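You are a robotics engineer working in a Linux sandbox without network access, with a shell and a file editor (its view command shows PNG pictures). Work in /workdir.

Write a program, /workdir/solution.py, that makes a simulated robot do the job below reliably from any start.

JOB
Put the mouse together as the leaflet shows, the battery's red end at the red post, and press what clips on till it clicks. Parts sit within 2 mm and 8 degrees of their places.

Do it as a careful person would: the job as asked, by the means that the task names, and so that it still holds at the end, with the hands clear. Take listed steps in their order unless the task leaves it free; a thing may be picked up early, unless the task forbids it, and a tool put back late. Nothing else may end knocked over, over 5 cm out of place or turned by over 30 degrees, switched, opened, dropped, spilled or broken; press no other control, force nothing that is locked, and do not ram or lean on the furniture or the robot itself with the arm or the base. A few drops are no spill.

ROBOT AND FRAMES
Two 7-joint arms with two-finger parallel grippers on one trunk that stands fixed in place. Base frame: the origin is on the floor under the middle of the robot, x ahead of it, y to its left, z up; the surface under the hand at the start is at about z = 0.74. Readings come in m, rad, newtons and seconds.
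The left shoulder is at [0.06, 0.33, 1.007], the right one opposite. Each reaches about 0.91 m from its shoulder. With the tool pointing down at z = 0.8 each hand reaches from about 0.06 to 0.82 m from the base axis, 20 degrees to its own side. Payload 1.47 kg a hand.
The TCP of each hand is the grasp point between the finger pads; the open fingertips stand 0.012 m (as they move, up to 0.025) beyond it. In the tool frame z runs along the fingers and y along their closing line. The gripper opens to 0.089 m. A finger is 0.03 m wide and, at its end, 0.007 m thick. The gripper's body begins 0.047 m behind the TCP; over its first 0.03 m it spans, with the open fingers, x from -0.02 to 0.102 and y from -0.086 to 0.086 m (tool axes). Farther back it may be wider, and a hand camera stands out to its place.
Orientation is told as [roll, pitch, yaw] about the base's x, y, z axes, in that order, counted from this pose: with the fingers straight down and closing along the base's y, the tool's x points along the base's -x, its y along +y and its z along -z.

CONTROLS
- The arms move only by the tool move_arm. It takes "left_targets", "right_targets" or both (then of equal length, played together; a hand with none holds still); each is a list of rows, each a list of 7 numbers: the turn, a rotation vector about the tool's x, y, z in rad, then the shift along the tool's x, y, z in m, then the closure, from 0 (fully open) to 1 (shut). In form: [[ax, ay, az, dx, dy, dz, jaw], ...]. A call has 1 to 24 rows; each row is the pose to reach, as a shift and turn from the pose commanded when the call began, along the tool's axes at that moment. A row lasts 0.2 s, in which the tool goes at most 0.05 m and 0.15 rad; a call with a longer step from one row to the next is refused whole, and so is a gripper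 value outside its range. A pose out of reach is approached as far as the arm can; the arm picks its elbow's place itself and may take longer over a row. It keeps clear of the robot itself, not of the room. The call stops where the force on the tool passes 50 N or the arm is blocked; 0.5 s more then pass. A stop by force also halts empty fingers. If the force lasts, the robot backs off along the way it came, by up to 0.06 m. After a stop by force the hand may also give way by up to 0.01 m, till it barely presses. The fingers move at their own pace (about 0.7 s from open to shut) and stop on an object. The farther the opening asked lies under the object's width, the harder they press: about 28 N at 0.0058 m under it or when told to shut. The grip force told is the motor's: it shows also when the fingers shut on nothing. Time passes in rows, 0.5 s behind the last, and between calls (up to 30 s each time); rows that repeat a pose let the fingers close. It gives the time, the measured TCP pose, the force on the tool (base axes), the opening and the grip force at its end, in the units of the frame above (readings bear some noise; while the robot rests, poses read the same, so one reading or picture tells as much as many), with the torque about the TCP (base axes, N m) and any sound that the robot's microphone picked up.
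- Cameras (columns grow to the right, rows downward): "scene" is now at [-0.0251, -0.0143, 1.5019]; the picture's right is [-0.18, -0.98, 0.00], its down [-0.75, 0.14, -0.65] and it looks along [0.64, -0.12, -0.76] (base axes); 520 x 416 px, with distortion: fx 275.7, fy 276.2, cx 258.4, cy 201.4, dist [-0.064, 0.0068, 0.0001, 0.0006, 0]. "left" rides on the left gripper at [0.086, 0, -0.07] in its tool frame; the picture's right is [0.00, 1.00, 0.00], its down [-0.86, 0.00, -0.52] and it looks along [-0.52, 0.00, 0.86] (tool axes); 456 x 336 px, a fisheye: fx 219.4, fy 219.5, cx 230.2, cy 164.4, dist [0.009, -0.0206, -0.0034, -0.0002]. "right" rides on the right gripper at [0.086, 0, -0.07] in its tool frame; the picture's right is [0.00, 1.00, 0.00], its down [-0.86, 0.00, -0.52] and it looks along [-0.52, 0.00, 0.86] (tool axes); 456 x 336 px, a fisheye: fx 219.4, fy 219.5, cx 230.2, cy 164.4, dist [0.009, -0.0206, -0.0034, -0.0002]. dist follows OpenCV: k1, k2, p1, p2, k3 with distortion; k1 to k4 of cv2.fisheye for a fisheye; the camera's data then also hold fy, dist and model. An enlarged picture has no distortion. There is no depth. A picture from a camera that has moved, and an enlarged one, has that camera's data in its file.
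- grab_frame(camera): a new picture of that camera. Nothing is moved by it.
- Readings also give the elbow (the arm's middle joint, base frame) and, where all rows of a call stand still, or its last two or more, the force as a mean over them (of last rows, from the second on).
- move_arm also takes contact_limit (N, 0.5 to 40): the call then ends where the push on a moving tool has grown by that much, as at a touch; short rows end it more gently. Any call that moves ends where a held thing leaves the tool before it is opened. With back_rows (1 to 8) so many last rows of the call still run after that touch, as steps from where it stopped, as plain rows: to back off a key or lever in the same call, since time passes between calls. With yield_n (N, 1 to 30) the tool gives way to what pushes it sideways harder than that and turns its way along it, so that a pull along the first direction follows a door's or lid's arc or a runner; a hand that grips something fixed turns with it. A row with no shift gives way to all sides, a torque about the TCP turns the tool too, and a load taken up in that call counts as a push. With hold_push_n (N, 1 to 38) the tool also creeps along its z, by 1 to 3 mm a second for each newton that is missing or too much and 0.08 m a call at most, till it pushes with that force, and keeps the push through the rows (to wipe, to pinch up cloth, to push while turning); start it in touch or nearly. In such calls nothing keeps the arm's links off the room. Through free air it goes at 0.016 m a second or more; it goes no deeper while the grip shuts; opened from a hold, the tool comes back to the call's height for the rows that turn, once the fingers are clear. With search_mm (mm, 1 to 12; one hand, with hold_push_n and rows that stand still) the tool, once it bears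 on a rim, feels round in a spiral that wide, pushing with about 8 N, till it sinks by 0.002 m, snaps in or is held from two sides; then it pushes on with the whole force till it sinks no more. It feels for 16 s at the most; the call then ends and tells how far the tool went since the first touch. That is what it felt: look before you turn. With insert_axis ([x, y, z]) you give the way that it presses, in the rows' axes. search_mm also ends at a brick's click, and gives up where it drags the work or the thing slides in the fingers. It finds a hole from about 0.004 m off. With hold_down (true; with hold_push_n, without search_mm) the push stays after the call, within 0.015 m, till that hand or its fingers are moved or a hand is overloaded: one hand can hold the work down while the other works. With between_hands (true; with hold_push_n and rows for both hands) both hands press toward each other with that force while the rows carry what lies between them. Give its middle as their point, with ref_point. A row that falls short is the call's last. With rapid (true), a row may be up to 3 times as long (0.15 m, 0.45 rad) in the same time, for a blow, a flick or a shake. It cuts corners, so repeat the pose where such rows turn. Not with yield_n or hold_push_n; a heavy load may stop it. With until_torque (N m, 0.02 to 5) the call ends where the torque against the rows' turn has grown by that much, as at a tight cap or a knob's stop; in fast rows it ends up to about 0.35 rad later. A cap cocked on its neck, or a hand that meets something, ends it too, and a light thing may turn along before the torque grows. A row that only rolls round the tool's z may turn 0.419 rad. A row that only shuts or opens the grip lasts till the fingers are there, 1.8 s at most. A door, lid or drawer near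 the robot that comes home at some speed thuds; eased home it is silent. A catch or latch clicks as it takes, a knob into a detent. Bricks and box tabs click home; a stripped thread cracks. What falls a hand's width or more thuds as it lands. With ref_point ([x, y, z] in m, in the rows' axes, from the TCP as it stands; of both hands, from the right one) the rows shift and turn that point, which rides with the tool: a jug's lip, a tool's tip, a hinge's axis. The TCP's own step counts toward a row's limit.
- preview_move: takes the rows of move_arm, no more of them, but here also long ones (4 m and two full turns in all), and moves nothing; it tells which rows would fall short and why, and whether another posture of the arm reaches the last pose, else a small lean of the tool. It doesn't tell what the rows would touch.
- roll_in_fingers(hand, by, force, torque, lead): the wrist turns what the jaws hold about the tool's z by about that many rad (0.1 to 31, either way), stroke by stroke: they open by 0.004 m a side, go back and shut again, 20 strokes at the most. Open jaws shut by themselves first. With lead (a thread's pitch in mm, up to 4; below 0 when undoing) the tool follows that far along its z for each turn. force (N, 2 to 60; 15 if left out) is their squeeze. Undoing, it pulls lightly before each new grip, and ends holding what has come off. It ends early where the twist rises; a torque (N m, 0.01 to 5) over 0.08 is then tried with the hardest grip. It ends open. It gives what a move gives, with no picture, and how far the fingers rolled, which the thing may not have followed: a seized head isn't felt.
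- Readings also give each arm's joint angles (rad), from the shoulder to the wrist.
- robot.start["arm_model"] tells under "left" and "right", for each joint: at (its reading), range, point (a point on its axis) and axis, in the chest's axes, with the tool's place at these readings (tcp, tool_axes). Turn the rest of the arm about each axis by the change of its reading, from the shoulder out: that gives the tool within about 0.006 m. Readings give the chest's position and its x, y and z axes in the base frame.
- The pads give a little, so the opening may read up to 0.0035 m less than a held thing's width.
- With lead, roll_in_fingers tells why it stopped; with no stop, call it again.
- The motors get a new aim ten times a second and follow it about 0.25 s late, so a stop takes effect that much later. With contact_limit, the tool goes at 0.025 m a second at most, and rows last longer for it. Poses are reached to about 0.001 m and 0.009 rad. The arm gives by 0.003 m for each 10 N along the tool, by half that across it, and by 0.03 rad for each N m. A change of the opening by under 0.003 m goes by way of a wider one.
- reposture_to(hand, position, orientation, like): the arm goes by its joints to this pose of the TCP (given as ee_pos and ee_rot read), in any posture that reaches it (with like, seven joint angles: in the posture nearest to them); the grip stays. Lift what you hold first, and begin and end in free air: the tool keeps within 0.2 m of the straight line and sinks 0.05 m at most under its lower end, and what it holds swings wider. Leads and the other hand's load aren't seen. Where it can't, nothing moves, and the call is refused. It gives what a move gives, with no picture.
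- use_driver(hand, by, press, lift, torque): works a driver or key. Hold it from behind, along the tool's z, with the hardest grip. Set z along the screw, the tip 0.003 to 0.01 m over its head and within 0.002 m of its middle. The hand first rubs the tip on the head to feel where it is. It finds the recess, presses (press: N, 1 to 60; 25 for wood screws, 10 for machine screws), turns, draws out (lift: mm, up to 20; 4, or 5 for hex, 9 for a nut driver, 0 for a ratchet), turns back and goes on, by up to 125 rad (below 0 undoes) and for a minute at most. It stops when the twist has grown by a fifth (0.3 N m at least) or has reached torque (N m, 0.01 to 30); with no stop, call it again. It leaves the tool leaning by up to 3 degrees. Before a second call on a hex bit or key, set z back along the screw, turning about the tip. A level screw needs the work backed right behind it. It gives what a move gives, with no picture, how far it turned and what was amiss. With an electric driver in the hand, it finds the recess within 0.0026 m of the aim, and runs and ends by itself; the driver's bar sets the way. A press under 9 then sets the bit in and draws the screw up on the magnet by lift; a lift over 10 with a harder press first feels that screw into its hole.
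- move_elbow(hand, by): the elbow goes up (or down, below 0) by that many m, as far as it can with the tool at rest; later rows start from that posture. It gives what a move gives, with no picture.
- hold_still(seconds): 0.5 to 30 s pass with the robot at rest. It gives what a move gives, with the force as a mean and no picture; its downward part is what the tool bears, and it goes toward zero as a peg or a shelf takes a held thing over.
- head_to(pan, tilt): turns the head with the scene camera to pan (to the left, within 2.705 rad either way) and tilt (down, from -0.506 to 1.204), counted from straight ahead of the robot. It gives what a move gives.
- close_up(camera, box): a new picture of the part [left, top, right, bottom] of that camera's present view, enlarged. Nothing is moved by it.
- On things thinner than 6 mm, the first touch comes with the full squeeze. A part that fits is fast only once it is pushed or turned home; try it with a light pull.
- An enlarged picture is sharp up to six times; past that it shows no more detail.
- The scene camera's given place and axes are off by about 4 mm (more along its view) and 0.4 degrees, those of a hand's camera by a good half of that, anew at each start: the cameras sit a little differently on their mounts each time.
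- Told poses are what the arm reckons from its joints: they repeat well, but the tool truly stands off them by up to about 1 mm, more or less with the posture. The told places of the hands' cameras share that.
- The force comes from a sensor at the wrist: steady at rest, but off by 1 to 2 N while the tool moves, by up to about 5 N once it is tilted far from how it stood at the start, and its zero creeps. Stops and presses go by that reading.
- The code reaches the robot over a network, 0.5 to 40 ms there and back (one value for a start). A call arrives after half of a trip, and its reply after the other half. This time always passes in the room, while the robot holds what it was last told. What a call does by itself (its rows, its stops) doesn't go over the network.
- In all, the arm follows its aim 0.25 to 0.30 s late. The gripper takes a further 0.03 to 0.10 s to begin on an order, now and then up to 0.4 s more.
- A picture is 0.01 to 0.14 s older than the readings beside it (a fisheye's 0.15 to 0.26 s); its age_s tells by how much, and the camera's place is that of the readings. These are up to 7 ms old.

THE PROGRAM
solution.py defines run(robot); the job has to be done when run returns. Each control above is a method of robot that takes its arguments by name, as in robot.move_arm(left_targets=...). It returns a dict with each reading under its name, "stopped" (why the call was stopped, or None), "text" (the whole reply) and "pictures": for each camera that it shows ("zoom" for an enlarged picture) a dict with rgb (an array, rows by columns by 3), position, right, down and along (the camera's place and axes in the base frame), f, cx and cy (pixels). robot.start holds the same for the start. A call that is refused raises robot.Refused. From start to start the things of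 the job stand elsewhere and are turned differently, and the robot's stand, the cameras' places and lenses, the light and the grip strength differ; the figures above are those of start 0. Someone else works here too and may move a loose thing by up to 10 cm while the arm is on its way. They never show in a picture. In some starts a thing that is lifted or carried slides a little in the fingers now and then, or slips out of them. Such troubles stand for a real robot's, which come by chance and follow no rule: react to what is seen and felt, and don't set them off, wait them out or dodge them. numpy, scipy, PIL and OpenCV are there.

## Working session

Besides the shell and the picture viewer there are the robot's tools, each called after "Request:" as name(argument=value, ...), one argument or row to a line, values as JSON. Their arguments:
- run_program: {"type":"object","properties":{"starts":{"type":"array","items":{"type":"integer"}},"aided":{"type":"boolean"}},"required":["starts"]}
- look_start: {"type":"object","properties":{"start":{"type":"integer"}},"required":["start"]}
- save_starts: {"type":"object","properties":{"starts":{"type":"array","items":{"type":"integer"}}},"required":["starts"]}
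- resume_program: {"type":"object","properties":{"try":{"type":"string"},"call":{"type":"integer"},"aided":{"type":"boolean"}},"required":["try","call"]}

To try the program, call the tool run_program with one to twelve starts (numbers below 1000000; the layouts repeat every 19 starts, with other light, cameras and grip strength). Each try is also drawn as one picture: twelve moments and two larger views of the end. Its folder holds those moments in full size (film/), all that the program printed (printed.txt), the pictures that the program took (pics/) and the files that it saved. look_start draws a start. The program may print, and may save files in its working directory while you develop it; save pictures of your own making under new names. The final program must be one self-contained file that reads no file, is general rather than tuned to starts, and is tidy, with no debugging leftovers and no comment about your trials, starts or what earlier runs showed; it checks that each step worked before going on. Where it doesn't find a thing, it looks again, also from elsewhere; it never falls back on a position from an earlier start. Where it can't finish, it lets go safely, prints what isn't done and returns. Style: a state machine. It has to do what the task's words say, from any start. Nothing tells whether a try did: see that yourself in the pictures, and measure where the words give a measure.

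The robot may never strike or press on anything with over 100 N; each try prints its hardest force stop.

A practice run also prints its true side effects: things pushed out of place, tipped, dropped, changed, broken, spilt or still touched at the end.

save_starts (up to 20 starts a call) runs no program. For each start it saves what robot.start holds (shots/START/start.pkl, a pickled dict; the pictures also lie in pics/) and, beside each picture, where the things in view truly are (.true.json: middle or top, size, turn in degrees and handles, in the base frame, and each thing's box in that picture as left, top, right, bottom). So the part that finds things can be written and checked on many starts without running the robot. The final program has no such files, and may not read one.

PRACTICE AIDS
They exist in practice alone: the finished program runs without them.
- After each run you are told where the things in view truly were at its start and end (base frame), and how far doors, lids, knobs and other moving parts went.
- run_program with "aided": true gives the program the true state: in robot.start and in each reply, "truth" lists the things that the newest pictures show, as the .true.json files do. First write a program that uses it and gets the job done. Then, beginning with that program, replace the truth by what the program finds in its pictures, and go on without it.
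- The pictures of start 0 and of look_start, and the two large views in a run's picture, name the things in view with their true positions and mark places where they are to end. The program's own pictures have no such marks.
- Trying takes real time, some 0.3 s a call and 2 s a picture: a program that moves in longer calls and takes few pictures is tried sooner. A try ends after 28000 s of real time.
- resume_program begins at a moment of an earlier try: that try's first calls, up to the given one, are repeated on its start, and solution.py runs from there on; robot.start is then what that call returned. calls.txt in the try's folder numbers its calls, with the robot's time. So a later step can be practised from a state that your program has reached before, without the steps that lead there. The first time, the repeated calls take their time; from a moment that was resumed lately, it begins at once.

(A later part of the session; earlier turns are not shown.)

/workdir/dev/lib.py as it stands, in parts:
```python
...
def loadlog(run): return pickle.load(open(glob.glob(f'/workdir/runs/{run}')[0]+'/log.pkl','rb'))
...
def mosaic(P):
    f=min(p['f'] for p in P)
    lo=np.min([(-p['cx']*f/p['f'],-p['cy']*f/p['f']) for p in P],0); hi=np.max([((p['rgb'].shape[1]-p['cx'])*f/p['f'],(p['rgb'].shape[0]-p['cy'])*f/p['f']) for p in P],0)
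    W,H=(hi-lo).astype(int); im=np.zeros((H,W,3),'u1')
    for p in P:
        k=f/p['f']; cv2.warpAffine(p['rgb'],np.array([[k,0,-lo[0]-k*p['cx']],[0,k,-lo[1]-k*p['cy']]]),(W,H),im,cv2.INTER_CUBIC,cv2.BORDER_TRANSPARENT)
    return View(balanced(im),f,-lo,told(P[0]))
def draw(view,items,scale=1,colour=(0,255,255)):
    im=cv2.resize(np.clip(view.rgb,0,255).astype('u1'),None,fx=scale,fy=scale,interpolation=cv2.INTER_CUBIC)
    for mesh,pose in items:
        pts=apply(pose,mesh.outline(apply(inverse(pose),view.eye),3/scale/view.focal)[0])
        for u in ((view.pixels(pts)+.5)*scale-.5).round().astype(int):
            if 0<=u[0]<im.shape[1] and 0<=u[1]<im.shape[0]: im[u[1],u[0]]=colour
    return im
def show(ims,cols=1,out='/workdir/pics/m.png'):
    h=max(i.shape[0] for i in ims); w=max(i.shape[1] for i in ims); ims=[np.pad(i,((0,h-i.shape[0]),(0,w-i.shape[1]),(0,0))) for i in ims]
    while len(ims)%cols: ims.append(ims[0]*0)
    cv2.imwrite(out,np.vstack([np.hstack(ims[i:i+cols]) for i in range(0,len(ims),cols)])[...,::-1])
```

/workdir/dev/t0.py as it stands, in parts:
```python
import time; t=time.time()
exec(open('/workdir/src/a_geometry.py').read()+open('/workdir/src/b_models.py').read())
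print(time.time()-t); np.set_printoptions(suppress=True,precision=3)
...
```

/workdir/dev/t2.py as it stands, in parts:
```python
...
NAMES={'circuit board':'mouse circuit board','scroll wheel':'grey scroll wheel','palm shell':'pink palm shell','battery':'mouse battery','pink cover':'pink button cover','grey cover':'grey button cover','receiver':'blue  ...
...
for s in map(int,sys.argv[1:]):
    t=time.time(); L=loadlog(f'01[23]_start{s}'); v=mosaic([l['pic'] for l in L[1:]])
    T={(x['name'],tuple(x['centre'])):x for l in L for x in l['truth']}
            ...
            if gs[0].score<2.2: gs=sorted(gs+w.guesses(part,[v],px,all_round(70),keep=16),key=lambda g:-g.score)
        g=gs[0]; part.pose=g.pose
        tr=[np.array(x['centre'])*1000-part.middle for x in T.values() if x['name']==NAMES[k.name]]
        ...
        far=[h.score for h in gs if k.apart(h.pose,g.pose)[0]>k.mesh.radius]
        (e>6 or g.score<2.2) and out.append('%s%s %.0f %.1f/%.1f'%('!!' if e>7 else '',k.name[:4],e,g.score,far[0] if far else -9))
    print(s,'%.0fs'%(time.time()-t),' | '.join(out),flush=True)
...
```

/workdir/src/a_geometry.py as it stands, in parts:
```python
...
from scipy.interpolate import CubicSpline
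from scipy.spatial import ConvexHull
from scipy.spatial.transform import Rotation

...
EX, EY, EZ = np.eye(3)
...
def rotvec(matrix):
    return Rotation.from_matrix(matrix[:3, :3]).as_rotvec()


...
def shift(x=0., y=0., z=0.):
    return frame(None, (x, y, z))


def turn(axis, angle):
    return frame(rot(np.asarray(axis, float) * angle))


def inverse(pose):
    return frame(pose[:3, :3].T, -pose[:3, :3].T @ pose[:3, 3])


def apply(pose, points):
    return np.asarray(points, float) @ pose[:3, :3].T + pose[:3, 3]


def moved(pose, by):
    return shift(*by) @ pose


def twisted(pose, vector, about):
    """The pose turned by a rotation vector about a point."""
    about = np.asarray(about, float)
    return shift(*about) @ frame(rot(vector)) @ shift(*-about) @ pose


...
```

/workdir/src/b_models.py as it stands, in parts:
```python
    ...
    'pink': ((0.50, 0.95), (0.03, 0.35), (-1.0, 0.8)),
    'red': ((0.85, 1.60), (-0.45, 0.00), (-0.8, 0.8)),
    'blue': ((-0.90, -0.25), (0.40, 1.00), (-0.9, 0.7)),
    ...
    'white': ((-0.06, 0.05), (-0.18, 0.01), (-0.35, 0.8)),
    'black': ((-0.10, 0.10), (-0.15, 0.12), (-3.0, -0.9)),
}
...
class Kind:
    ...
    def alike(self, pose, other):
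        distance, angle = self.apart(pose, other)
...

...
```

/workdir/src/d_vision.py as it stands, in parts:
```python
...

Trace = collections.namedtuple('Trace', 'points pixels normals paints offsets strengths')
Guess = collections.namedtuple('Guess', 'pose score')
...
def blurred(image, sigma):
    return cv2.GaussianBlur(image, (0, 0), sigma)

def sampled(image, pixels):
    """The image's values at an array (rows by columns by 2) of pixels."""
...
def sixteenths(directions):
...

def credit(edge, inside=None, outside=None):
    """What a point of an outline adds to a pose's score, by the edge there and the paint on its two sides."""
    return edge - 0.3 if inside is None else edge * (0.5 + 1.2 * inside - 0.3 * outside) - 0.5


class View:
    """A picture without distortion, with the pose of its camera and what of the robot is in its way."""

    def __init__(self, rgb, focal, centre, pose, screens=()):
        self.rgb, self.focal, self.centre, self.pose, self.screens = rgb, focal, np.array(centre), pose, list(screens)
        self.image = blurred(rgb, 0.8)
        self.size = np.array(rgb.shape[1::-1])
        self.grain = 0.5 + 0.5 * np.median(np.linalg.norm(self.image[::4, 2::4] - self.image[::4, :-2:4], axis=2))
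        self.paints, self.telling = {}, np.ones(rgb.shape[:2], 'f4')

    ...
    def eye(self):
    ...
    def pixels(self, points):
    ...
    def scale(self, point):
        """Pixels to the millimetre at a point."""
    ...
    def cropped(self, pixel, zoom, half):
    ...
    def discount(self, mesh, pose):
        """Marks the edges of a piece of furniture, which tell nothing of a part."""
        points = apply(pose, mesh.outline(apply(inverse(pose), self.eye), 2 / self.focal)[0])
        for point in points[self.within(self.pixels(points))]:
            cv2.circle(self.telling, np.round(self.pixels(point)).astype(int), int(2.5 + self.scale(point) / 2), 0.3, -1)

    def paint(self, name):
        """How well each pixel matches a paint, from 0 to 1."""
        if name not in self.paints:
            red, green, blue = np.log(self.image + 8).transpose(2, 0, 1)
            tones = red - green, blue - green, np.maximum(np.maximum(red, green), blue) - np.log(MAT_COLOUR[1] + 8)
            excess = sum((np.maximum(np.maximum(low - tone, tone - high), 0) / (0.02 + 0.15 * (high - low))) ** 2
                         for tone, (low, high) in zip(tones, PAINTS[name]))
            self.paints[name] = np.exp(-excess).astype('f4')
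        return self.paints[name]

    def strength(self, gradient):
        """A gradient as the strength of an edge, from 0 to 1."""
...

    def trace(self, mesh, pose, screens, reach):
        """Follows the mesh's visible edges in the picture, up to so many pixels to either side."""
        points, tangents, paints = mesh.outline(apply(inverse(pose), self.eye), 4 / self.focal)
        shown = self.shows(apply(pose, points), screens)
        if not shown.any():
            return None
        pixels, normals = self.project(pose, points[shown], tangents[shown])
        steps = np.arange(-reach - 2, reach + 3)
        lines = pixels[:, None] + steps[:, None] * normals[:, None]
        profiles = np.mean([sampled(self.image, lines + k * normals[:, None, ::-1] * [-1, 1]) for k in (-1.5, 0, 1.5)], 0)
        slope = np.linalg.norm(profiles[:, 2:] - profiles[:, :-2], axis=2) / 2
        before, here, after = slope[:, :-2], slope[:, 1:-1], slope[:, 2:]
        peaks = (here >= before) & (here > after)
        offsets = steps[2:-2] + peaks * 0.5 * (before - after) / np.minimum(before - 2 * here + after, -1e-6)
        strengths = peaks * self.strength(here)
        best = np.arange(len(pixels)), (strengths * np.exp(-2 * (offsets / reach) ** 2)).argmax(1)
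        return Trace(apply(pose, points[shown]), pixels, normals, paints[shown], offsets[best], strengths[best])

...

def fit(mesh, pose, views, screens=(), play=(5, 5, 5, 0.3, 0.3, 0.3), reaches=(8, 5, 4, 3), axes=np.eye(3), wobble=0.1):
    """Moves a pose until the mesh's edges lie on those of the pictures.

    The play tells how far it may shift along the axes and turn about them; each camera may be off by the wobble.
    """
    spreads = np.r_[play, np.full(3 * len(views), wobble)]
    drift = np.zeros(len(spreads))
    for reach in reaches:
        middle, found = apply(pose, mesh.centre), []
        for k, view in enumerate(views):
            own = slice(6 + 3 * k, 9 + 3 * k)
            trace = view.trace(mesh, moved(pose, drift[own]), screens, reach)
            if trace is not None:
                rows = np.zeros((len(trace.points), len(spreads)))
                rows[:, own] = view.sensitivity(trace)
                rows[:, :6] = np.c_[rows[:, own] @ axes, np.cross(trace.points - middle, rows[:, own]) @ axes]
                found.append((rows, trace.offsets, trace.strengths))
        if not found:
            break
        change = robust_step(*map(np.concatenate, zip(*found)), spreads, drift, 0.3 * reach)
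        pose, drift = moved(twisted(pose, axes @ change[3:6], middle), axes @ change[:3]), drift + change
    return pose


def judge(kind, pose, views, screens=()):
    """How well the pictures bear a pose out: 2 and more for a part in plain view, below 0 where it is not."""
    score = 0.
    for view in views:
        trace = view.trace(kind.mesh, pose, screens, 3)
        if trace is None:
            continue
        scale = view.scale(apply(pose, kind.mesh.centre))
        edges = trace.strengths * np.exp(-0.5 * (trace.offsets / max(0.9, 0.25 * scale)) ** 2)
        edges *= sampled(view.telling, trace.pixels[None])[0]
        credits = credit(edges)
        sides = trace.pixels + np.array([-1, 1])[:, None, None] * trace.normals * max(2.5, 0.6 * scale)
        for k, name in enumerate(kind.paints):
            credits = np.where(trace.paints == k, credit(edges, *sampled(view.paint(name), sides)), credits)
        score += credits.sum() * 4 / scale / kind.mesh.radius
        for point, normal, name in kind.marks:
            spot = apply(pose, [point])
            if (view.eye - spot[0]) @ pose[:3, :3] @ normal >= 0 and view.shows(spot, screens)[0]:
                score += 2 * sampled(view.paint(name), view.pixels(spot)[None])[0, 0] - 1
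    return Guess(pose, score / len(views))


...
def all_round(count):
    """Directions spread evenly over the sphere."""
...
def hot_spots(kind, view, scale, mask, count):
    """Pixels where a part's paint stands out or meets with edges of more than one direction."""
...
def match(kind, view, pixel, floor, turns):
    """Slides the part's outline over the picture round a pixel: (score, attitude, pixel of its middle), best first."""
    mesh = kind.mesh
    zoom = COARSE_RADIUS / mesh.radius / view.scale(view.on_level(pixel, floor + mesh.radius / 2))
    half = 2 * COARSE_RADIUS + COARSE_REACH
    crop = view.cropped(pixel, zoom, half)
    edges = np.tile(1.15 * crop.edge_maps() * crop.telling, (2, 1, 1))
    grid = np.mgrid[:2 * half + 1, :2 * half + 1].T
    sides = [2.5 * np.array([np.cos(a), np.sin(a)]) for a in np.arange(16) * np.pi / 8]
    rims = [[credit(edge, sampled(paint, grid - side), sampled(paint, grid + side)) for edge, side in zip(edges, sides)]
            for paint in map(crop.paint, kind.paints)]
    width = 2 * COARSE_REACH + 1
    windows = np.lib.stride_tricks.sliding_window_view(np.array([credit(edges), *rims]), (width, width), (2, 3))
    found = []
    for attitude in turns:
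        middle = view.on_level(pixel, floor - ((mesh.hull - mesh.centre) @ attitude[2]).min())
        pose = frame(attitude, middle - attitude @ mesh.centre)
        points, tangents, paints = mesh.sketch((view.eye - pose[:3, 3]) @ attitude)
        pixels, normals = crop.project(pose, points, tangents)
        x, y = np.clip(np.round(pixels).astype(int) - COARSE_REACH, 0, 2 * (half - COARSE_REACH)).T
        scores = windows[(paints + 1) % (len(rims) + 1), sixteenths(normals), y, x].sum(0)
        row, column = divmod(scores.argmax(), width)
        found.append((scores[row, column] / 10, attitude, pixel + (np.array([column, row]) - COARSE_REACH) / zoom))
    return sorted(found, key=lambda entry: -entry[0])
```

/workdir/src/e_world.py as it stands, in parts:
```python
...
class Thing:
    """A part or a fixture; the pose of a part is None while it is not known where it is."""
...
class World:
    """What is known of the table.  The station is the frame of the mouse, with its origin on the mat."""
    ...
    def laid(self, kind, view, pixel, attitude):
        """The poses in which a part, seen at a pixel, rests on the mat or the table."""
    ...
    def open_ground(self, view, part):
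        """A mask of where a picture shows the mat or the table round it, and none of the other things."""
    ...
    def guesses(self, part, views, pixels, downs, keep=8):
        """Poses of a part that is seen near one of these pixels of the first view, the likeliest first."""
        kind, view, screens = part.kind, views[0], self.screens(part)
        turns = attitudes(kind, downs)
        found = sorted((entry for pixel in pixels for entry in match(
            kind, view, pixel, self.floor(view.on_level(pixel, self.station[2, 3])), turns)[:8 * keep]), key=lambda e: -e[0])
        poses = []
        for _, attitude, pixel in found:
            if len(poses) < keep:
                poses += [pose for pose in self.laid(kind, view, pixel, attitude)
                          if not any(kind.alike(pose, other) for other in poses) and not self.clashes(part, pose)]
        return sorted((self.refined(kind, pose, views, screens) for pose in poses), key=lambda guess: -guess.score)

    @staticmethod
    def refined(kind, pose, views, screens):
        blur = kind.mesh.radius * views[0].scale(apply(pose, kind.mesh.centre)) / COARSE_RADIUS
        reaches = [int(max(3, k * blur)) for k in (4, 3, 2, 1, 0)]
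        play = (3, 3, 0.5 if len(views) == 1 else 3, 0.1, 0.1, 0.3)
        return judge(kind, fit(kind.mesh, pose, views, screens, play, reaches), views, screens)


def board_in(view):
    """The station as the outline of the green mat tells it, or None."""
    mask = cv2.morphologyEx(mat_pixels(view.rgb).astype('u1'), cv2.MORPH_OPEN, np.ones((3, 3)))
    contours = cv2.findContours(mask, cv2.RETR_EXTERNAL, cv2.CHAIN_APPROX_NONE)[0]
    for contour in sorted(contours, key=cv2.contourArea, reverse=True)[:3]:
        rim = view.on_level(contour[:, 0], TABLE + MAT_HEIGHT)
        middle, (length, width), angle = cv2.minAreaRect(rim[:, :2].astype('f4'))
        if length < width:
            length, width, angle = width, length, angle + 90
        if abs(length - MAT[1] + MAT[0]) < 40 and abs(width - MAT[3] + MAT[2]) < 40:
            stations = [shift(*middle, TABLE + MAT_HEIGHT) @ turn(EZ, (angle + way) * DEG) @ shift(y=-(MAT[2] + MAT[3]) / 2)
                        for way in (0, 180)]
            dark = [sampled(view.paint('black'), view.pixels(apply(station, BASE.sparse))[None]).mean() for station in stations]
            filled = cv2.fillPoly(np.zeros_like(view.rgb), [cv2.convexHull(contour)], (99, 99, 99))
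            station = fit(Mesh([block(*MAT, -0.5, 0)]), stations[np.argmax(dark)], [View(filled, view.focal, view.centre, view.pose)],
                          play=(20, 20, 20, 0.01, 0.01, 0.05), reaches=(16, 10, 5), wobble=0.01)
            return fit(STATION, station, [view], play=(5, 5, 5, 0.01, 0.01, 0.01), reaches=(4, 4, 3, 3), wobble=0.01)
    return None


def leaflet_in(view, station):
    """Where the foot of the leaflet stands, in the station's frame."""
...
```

```bash
cd /workdir && cat > dev/t4.py <<'EOF'
exec(open('/workdir/dev/t2.py').read().split("ims=[]")[0])
ims=[]
for arg in sys.argv[1:]:
    s,n=arg.split(':'); k=globals()[n]
    L=loadlog(f'01[23]_start{s}'); v=mosaic([l['pic'] for l in L[1:]])
    T=[x for l in L for x in l['truth'] if x['name']==NAMES[k.name]]; T=list({tuple(x['centre']):x for x in T}.values())
    st=board_in(v); lf=leaflet_in(v,st); true=shift(*(L[0]['base']*1000),751.3)@turn(EZ,-np.pi/2)
    v.pose=true@inverse(st)@v.pose; w=World(true,lf); part=Thing(k); v.discount(PROJECT_BOARD,true); v.discount(LEAFLET,true@lf@LEAFLET_LEAN)
    px=np.array(hot_spots(k,v,v.scale(true[:3,3]),w.open_ground(v,part),8))
    for x in T:
        c=v.pixels(np.array(x['centre'])*1000); d=np.linalg.norm(px-c,axis=1)/k.mesh.radius/v.scale(true[:3,3])
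        gs=w.guesses(part,[v],[c],np.vstack([k.downs,all_round(70)]),keep=12); print(arg,'spot',d.argmin(),d.min().round(2),[round(g.score,1) for g in gs])
        cr=v.cropped(c,70/k.mesh.radius/v.scale(true[:3,3]),100)
        ims+=[draw(cr,[(k.mesh,gs[0].pose)])]+[np.repeat((cr.paint(k.paints[0])*255).astype('u1')[...,None],3,2)]
show(ims,6)
EOF
python3 dev/t4.py 13:GREY_COVER 14:GREY_COVER 11:GREY_COVER 8:BATTERY 18:BATTERY 11:BATTERY 7:SWITCH 12:RECEIVER 3:BUTTON 6:BUTTON 11:BUTTON
```

```text
13:GREY_COVER spot 0 0.1 [np.float64(0.8), np.float64(0.5), np.float64(0.4), np.float64(0.3), np.float64(0.3), np.float64(0.3), np.float64(0.1), np.float64(0.1), np.float64(0.0), np.float64(-0.4), np.float64(-0.4), np.float64(-1.2)]
14:GREY_COVER spot 6 0.32 [np.float64(0.9), np.float64(0.6), np.float64(-0.1), np.float64(-0.2), np.float64(-0.4), np.float64(-0.6), np.float64(-0.7), np.float64(-0.7), np.float64(-0.9), np.float64(-1.0), np.float64(-1.1), np.float64(-1.5)]
11:GREY_COVER spot 8 0.55 [np.float64(0.4), np.float64(0.2), np.float64(-0.3), np.float64(-0.5), np.float64(-0.7), np.float64(-1.1), np.float64(-1.1), np.float64(-1.1), np.float64(-1.1), np.float64(-1.4), np.float64(-1.7), np.float64(-2.0)]
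8:BATTERY spot 6 0.55 [np.float64(1.3), np.float64(0.5), np.float64(0.5), np.float64(0.4), np.float64(0.3), np.float64(0.2), np.float64(0.2), np.float64(-0.0), np.float64(-0.1)]
18:BATTERY spot 5 0.63 [np.float64(0.3), np.float64(-0.1), np.float64(-0.1), np.float64(-0.3), np.float64(-0.3), np.float64(-0.3), np.float64(-0.4)]
11:BATTERY spot 6 0.67 [np.float64(1.6), np.float64(0.6), np.float64(0.5), np.float64(0.2), np.float64(-0.1), np.float64(-0.2)]
7:SWITCH spot 2 0.35 [np.float64(2.5), np.float64(1.4), np.float64(1.4), np.float64(1.4), np.float64(1.2), np.float64(1.2), np.float64(0.6), np.float64(0.6), np.float64(0.5), np.float64(-0.6), np.float64(-0.7), np.float64(-1.9)]
7:SWITCH spot 1 0.06 [np.float64(4.3), np.float64(3.9), np.float64(3.8), np.float64(3.2), np.float64(3.2), np.float64(2.6), np.float64(2.2), np.float64(2.1), np.float64(1.9), np.float64(1.8), np.float64(1.7), np.float64(1.6)]
12:RECEIVER spot 0 0.51 [np.float64(4.0), np.float64(3.9), np.float64(3.7), np.float64(3.4), np.float64(3.3), np.float64(3.2), np.float64(2.7), np.float64(2.5), np.float64(2.4), np.float64(1.7), np.float64(1.4), np.float64(1.2)]
3:BUTTON spot 1 0.32 [np.float64(2.8), np.float64(2.6), np.float64(2.5), np.float64(2.4), np.float64(2.2), np.float64(1.7), np.float64(1.5), np.float64(1.4), np.float64(1.4), np.float64(1.1), np.float64(0.4), np.float64(0.4)]
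6:BUTTON spot 3 0.26 [np.float64(4.5), np.float64(4.1), np.float64(3.2), np.float64(2.6), np.float64(2.6), np.float64(2.0), np.float64(1.8), np.float64(1.7), np.float64(1.4), np.float64(1.3), np.float64(1.2), np.float64(1.2)]
11:BUTTON spot 1 0.14 [np.float64(3.4), np.float64(3.2), np.float64(2.8), np.float64(2.6), np.float64(2.5), np.float64(2.2), np.float64(2.0), np.float64(1.9), np.float64(1.7), np.float64(1.6), np.float64(1.0), np.float64(0.4)]
```

View /workdir/pics/m.png

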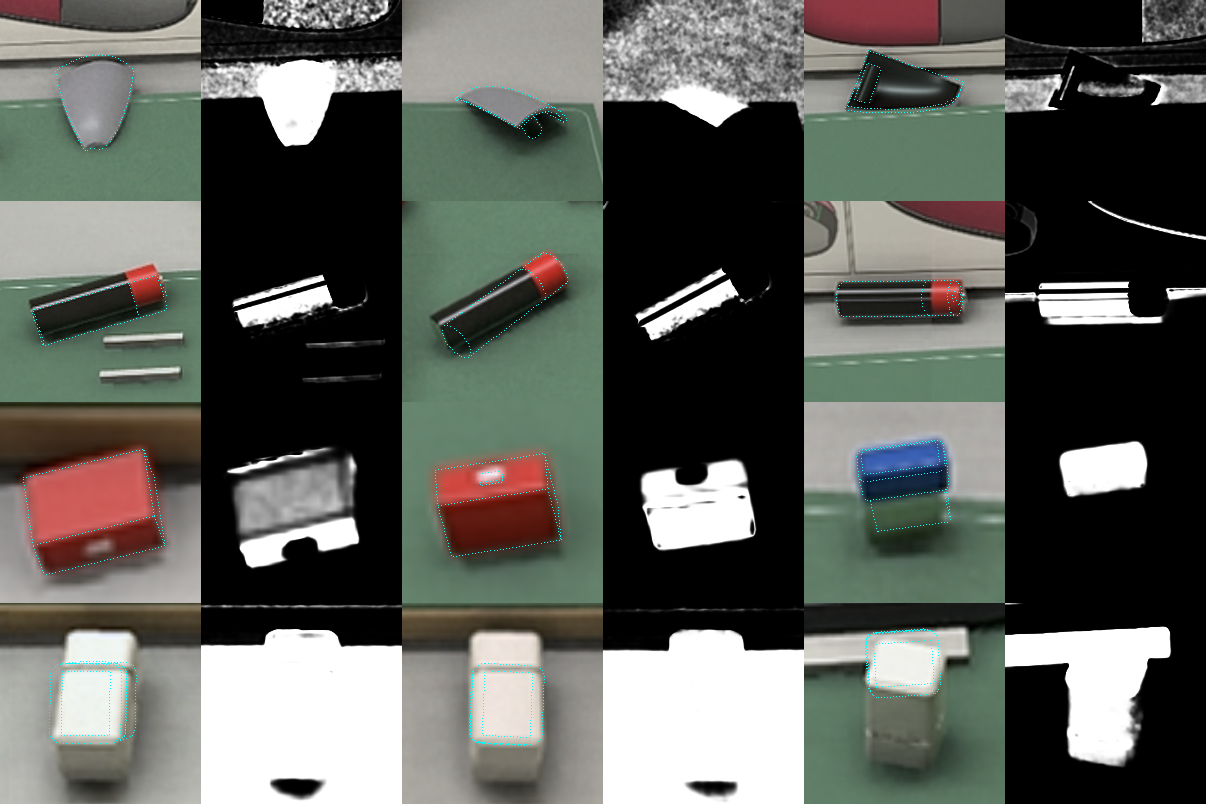

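```bash
cd /workdir && python3 - <<'EOF'
p='/workdir/src/d_vision.py'; s=open(p).read()
old=s[s.index("def credit("):s.index("class View:")]
s=s.replace(old,'''def credit(edge):
    """What a point of an outline adds to the score of a pose, by the strength of the edge there."""
    return 1 - 2 * np.exp(-edge / 0.4)


def fitting(inside, outside):
    """By how much the paint on its two sides strengthens or weakens a rim."""
    return 0.5 + inside - 0.3 * outside


def shares(pixels, normals):
    """Weights by which edges that run too close together in the picture count as one."""
    if len(pixels) < 2:
        return np.ones(len(pixels))
    a, b = cKDTree(pixels).query_pairs(3.5, output_type='ndarray').T
    overlap = (1 - np.linalg.norm(pixels[a] - pixels[b], axis=1) / 4) * 1.5 * (normals[a] * normals[b]).sum(1) ** 2
    return 1 / (1 + np.bincount(np.r_[a, b], np.r_[overlap, overlap], len(pixels)))


''')
s=s.replace("self.image = blurred(rgb, 0.8)","self.colours = blurred(rgb, 0.8)\n        self.image = 22 * np.sqrt(self.colours + 15)")
s=s.replace("np.log(self.image + 8)","np.log(self.colours + 8)")
s=s.replace("def trace(self, mesh, pose, screens, reach):","def trace(self, mesh, pose, screens, reach, names=()):")
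s=s.replace("""        strengths = peaks * self.strength(here)
""","""        strengths, paints = peaks * self.strength(here), paints[shown]
        side = normals[:, None] * max(2.5, 0.6 * self.scale(apply(pose, mesh.centre)))
        for k, name in enumerate(names):
            factors = fitting(*(sampled(self.paint(name), lines[:, 2:-2] + way * side) for way in (-1, 1)))
            strengths[paints == k] *= factors[paints == k]
""")
s=s.replace("normals, paints[shown], offsets[best], strengths[best])","normals, offsets[best], strengths[best],\n                     shares(pixels, normals))")
s=s.replace("'points pixels normals paints offsets strengths'","'points pixels normals offsets strengths shares'")
s=s.replace("def fit(mesh, pose, views, screens=(), play=(5, 5, 5, 0.3, 0.3, 0.3), reaches=(8, 5, 4, 3), axes=np.eye(3), wobble=0.1):","def fit(mesh, pose, views, play, reaches, screens=(), paints=(), axes=np.eye(3), wobble=0.1):")
s=s.replace("drift[own]), screens, reach)","drift[own]), screens, reach, paints)").replace("found.append((rows, trace.offsets, trace.strengths))","found.append((rows, trace.offsets, trace.strengths * trace.shares))")
s=s.replace("view.trace(kind.mesh, pose, screens, 3)","view.trace(kind.mesh, pose, screens, 3, kind.paints)")
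old=s[s.index("        credits = credit(edges)\n"):s.index("        for point, normal, name")]
s=s.replace(old,"        score += credit(edges) @ trace.shares * 4 / scale / kind.mesh.radius\n")
s=s.replace("[credit(edge, sampled(paint, grid - side), sampled(paint, grid + side)) for edge, side in zip(edges, sides)]","edges * [fitting(sampled(paint, grid - side), sampled(paint, grid + side)) for side in sides]")
s=s.replace("np.array([credit(edges), *rims])","credit(np.array([edges, *rims]))")
s=s.replace("scores = windows[(paints + 1) % (len(rims) + 1), sixteenths(normals), y, x].sum(0)","scores = np.tensordot(shares(2 * pixels, normals), windows[(paints + 1) % (len(rims) + 1), sixteenths(normals), y, x], 1)")
s=s.replace("int(2.5 + self.scale(point) / 2), 0.3, -1)","int(3 + self.scale(point)), 0.3, -1)")
open(p,'w').write(s)
p='/workdir/src/a_geometry.py'; s=open(p).read()
s=s.replace("from scipy.spatial import ConvexHull\n","from scipy.spatial import ConvexHull, cKDTree\n"); open(p,'w').write(s)
p='/workdir/src/e_world.py'; s=open(p).read()
s=s.replace("fit(kind.mesh, pose, views, screens, play, reaches)","fit(kind.mesh, pose, views, play, reaches, screens, kind.paints)"); open(p,'w').write(s)
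p='/workdir/src/b_models.py'; s=open(p).read()
s=s.replace("'black': ((-0.10, 0.10), (-0.15, 0.12), (-3.0, -0.9)),","'black': ((-0.17, 0.10), (-0.20, 0.12), (-3.0, -0.9)),").replace("'red': ((0.85, 1.60)","'red': ((0.80, 1.60)"); open(p,'w').write(s)
EOF
sed -i 's/\[round(g.score,1) for g in gs\]/np.array([g.score for g in gs[:5]])/' dev/t4.py
python3 dev/t4.py 13:GREY_COVER 14:GREY_COVER 11:GREY_COVER 8:BATTERY 18:BATTERY 11:BATTERY 7:SWITCH 12:RECEIVER 3:BUTTON 6:BUTTON 11:BUTTON
```

```text
13:GREY_COVER spot 0 0.1 [ 1.01  0.31  0.21  0.1  -0.05]
14:GREY_COVER spot 6 0.32 [ 0.97 -0.86 -0.92 -1.06 -1.19]
11:GREY_COVER spot 8 0.56 [ 0.21 -0.41 -0.58 -0.62 -0.87]
8:BATTERY spot 7 0.37 [2.54 1.44 1.34 1.22 1.21]
18:BATTERY spot 6 0.62 [ 1.12  0.51  0.42  0.27 -0.17]
11:BATTERY spot 8 0.67 [2.49 1.85 0.75 0.33 0.29]
7:SWITCH spot 2 0.14 [4.03 2.92 2.66 1.6  1.59]
7:SWITCH spot 1 0.06 [5.03 4.56 4.36 4.03 3.81]
12:RECEIVER spot 0 0.51 [2.29 1.87 1.79 1.59 1.57]
3:BUTTON spot 1 0.32 [1.41 1.4  1.02 0.93 0.82]
6:BUTTON spot 3 0.27 [3.54 1.39 0.94 0.92 0.45]
11:BUTTON spot 0 0.28 [1.66 1.54 1.23 1.19 1.03]
```

View /workdir/pics/m.png

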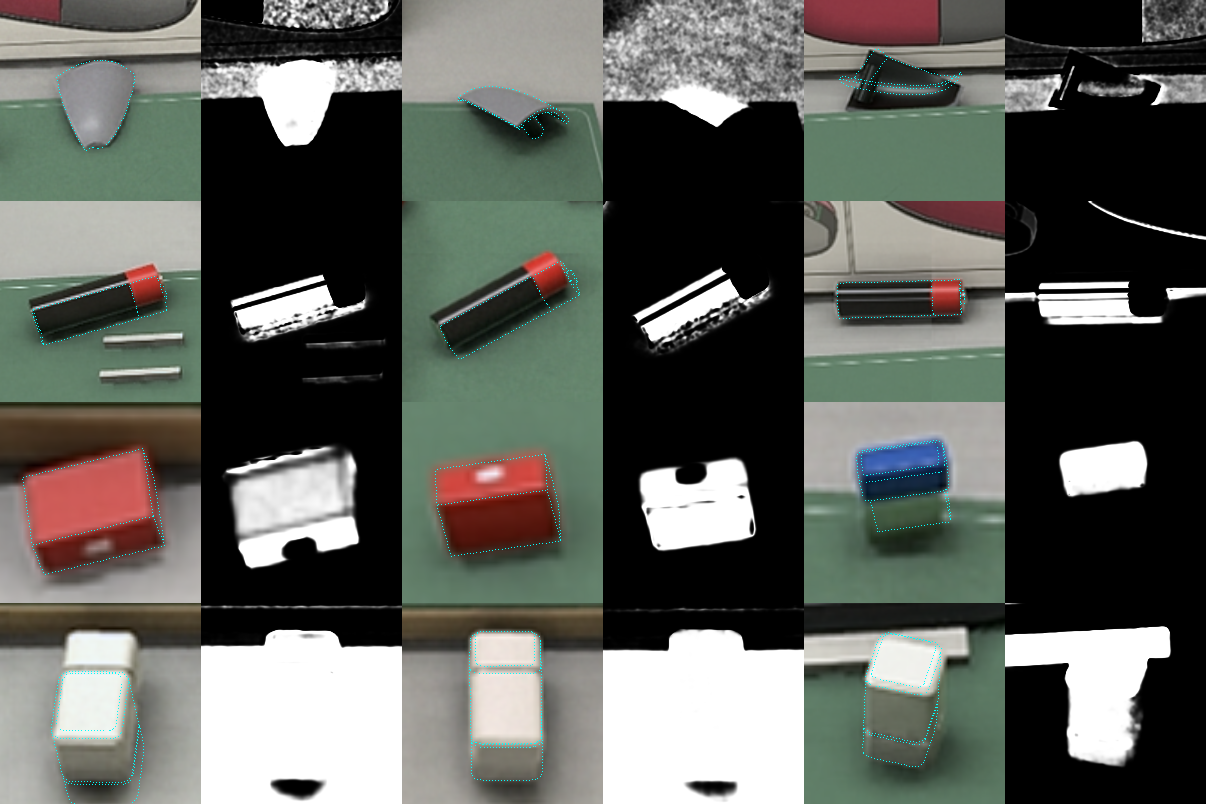

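```bash
cd /workdir && python3 - <<'EOF'
p='/workdir/src/d_vision.py'; s=open(p).read()
s=s.replace("return 0.5 + inside - 0.3 * outside","return 0.45 + inside * (1.05 - 0.55 * outside) - 0.2 * outside")
open(p,'w').write(s)
p='/workdir/src/b_models.py'; s=open(p).read()
s=s.replace("'black': ((-0.17, 0.10), (-0.20, 0.12),","'black': ((-0.12, 0.10), (-0.16, 0.12),"); open(p,'w').write(s)
p='/workdir/src/e_world.py'; s=open(p).read()
old=s[s.index("        return sorted((self.refined(kind"):s.index("    @staticmethod")]
s=s.replace(old,'''        return ranked(self.refined(kind, pose, views, screens) for pose in poses)

    def polished(self, part, views, guesses):
        """The guesses with those that come of nudging the best one or turning it by quarter turns."""
        kind, screens, view = part.kind, self.screens(part), views[0]
        for variants in (quarter_turns, nudges, nudges):
            best, poses = guesses[0], []
            for pose in variants(kind, best.pose):
                if len(views) == 1:
                    middle = apply(pose, kind.mesh.centre)
                    pose = min(self.laid(kind, view, view.pixels(middle), pose[:3, :3]),
                               key=lambda laid: np.linalg.norm(laid[:3, 3] - pose[:3, 3]))
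                poses.append(pose)
            guesses = ranked([*guesses, *(self.refined(kind, pose, views, screens) for pose in poses)])
            if variants is nudges and guesses[0].score < best.score + 0.2:
                break
        return guesses

''')
s=s.replace("def board_in(view):",'''def ranked(guesses):
    return sorted(guesses, key=lambda guess: -guess.score)


def quarter_turns(kind, pose):
    """The other poses in which a part fills nearly the same box."""
    size, poses = np.ptp(kind.mesh.hull, axis=0), [pose]
    for matrix in Rotation.create_group('O').as_matrix():
        other = pose @ twisted(np.eye(4), rotvec(matrix), kind.mesh.centre)
        if np.abs(np.log(np.abs(matrix) @ size / size)).max() < 0.5 and not any(kind.alike(other, known) for known in poses):
            poses.append(other)
    return poses[1:]


def nudges(kind, pose):
    size, middle = np.ptp(kind.mesh.hull, axis=0), apply(pose, kind.mesh.centre)
    return [other for k, axis in enumerate(pose[:3, :3].T) for way in (1, -1)
            for other in (moved(pose, way * axis * (1 + size[k] / 6)), twisted(pose, way * axis * 0.3, middle))]


def board_in(view):''')
open(p,'w').write(s)
p='/workdir/dev/t2.py'; s=open(p).read()
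s=s.replace("        g=gs[0]; part","            if gs[0].score<2.5: gs=w.polished(part,[v],gs)\n        g=gs[0]; part").replace("<2.2:","<1.5:").replace("g.score<2.2","g.score<1.5")
open(p,'w').write(s)
EOF
python3 dev/t2.py 11 18 13 14 8 1 15 0  2 3 4 5 6 7 9 10 12 16 17
```

```text
11 14s grey 7 0.4/-1.1
18 19s grey 1 1.4/-1.3
13 12s !!grey 13 1.2/-1.2
14 18s batt 6 1.4/-0.0 | grey 1 0.8/-0.0
8 15s 
1 10s batt 7 2.5/-0.2
15 13s 
0 5s 
2 11s 
3 27s grey 0 1.4/-0.6
4 6s 
5 23s spee 1 0.8/-9.0
6 13s 
7 9s 
9 9s batt 4 1.1/-0.4
10 6s 
12 13s spee 1 0.3/-1.2
16 20s grey 5 1.4/-2.6 | spee 1 1.4/-9.0
17 10s 
```

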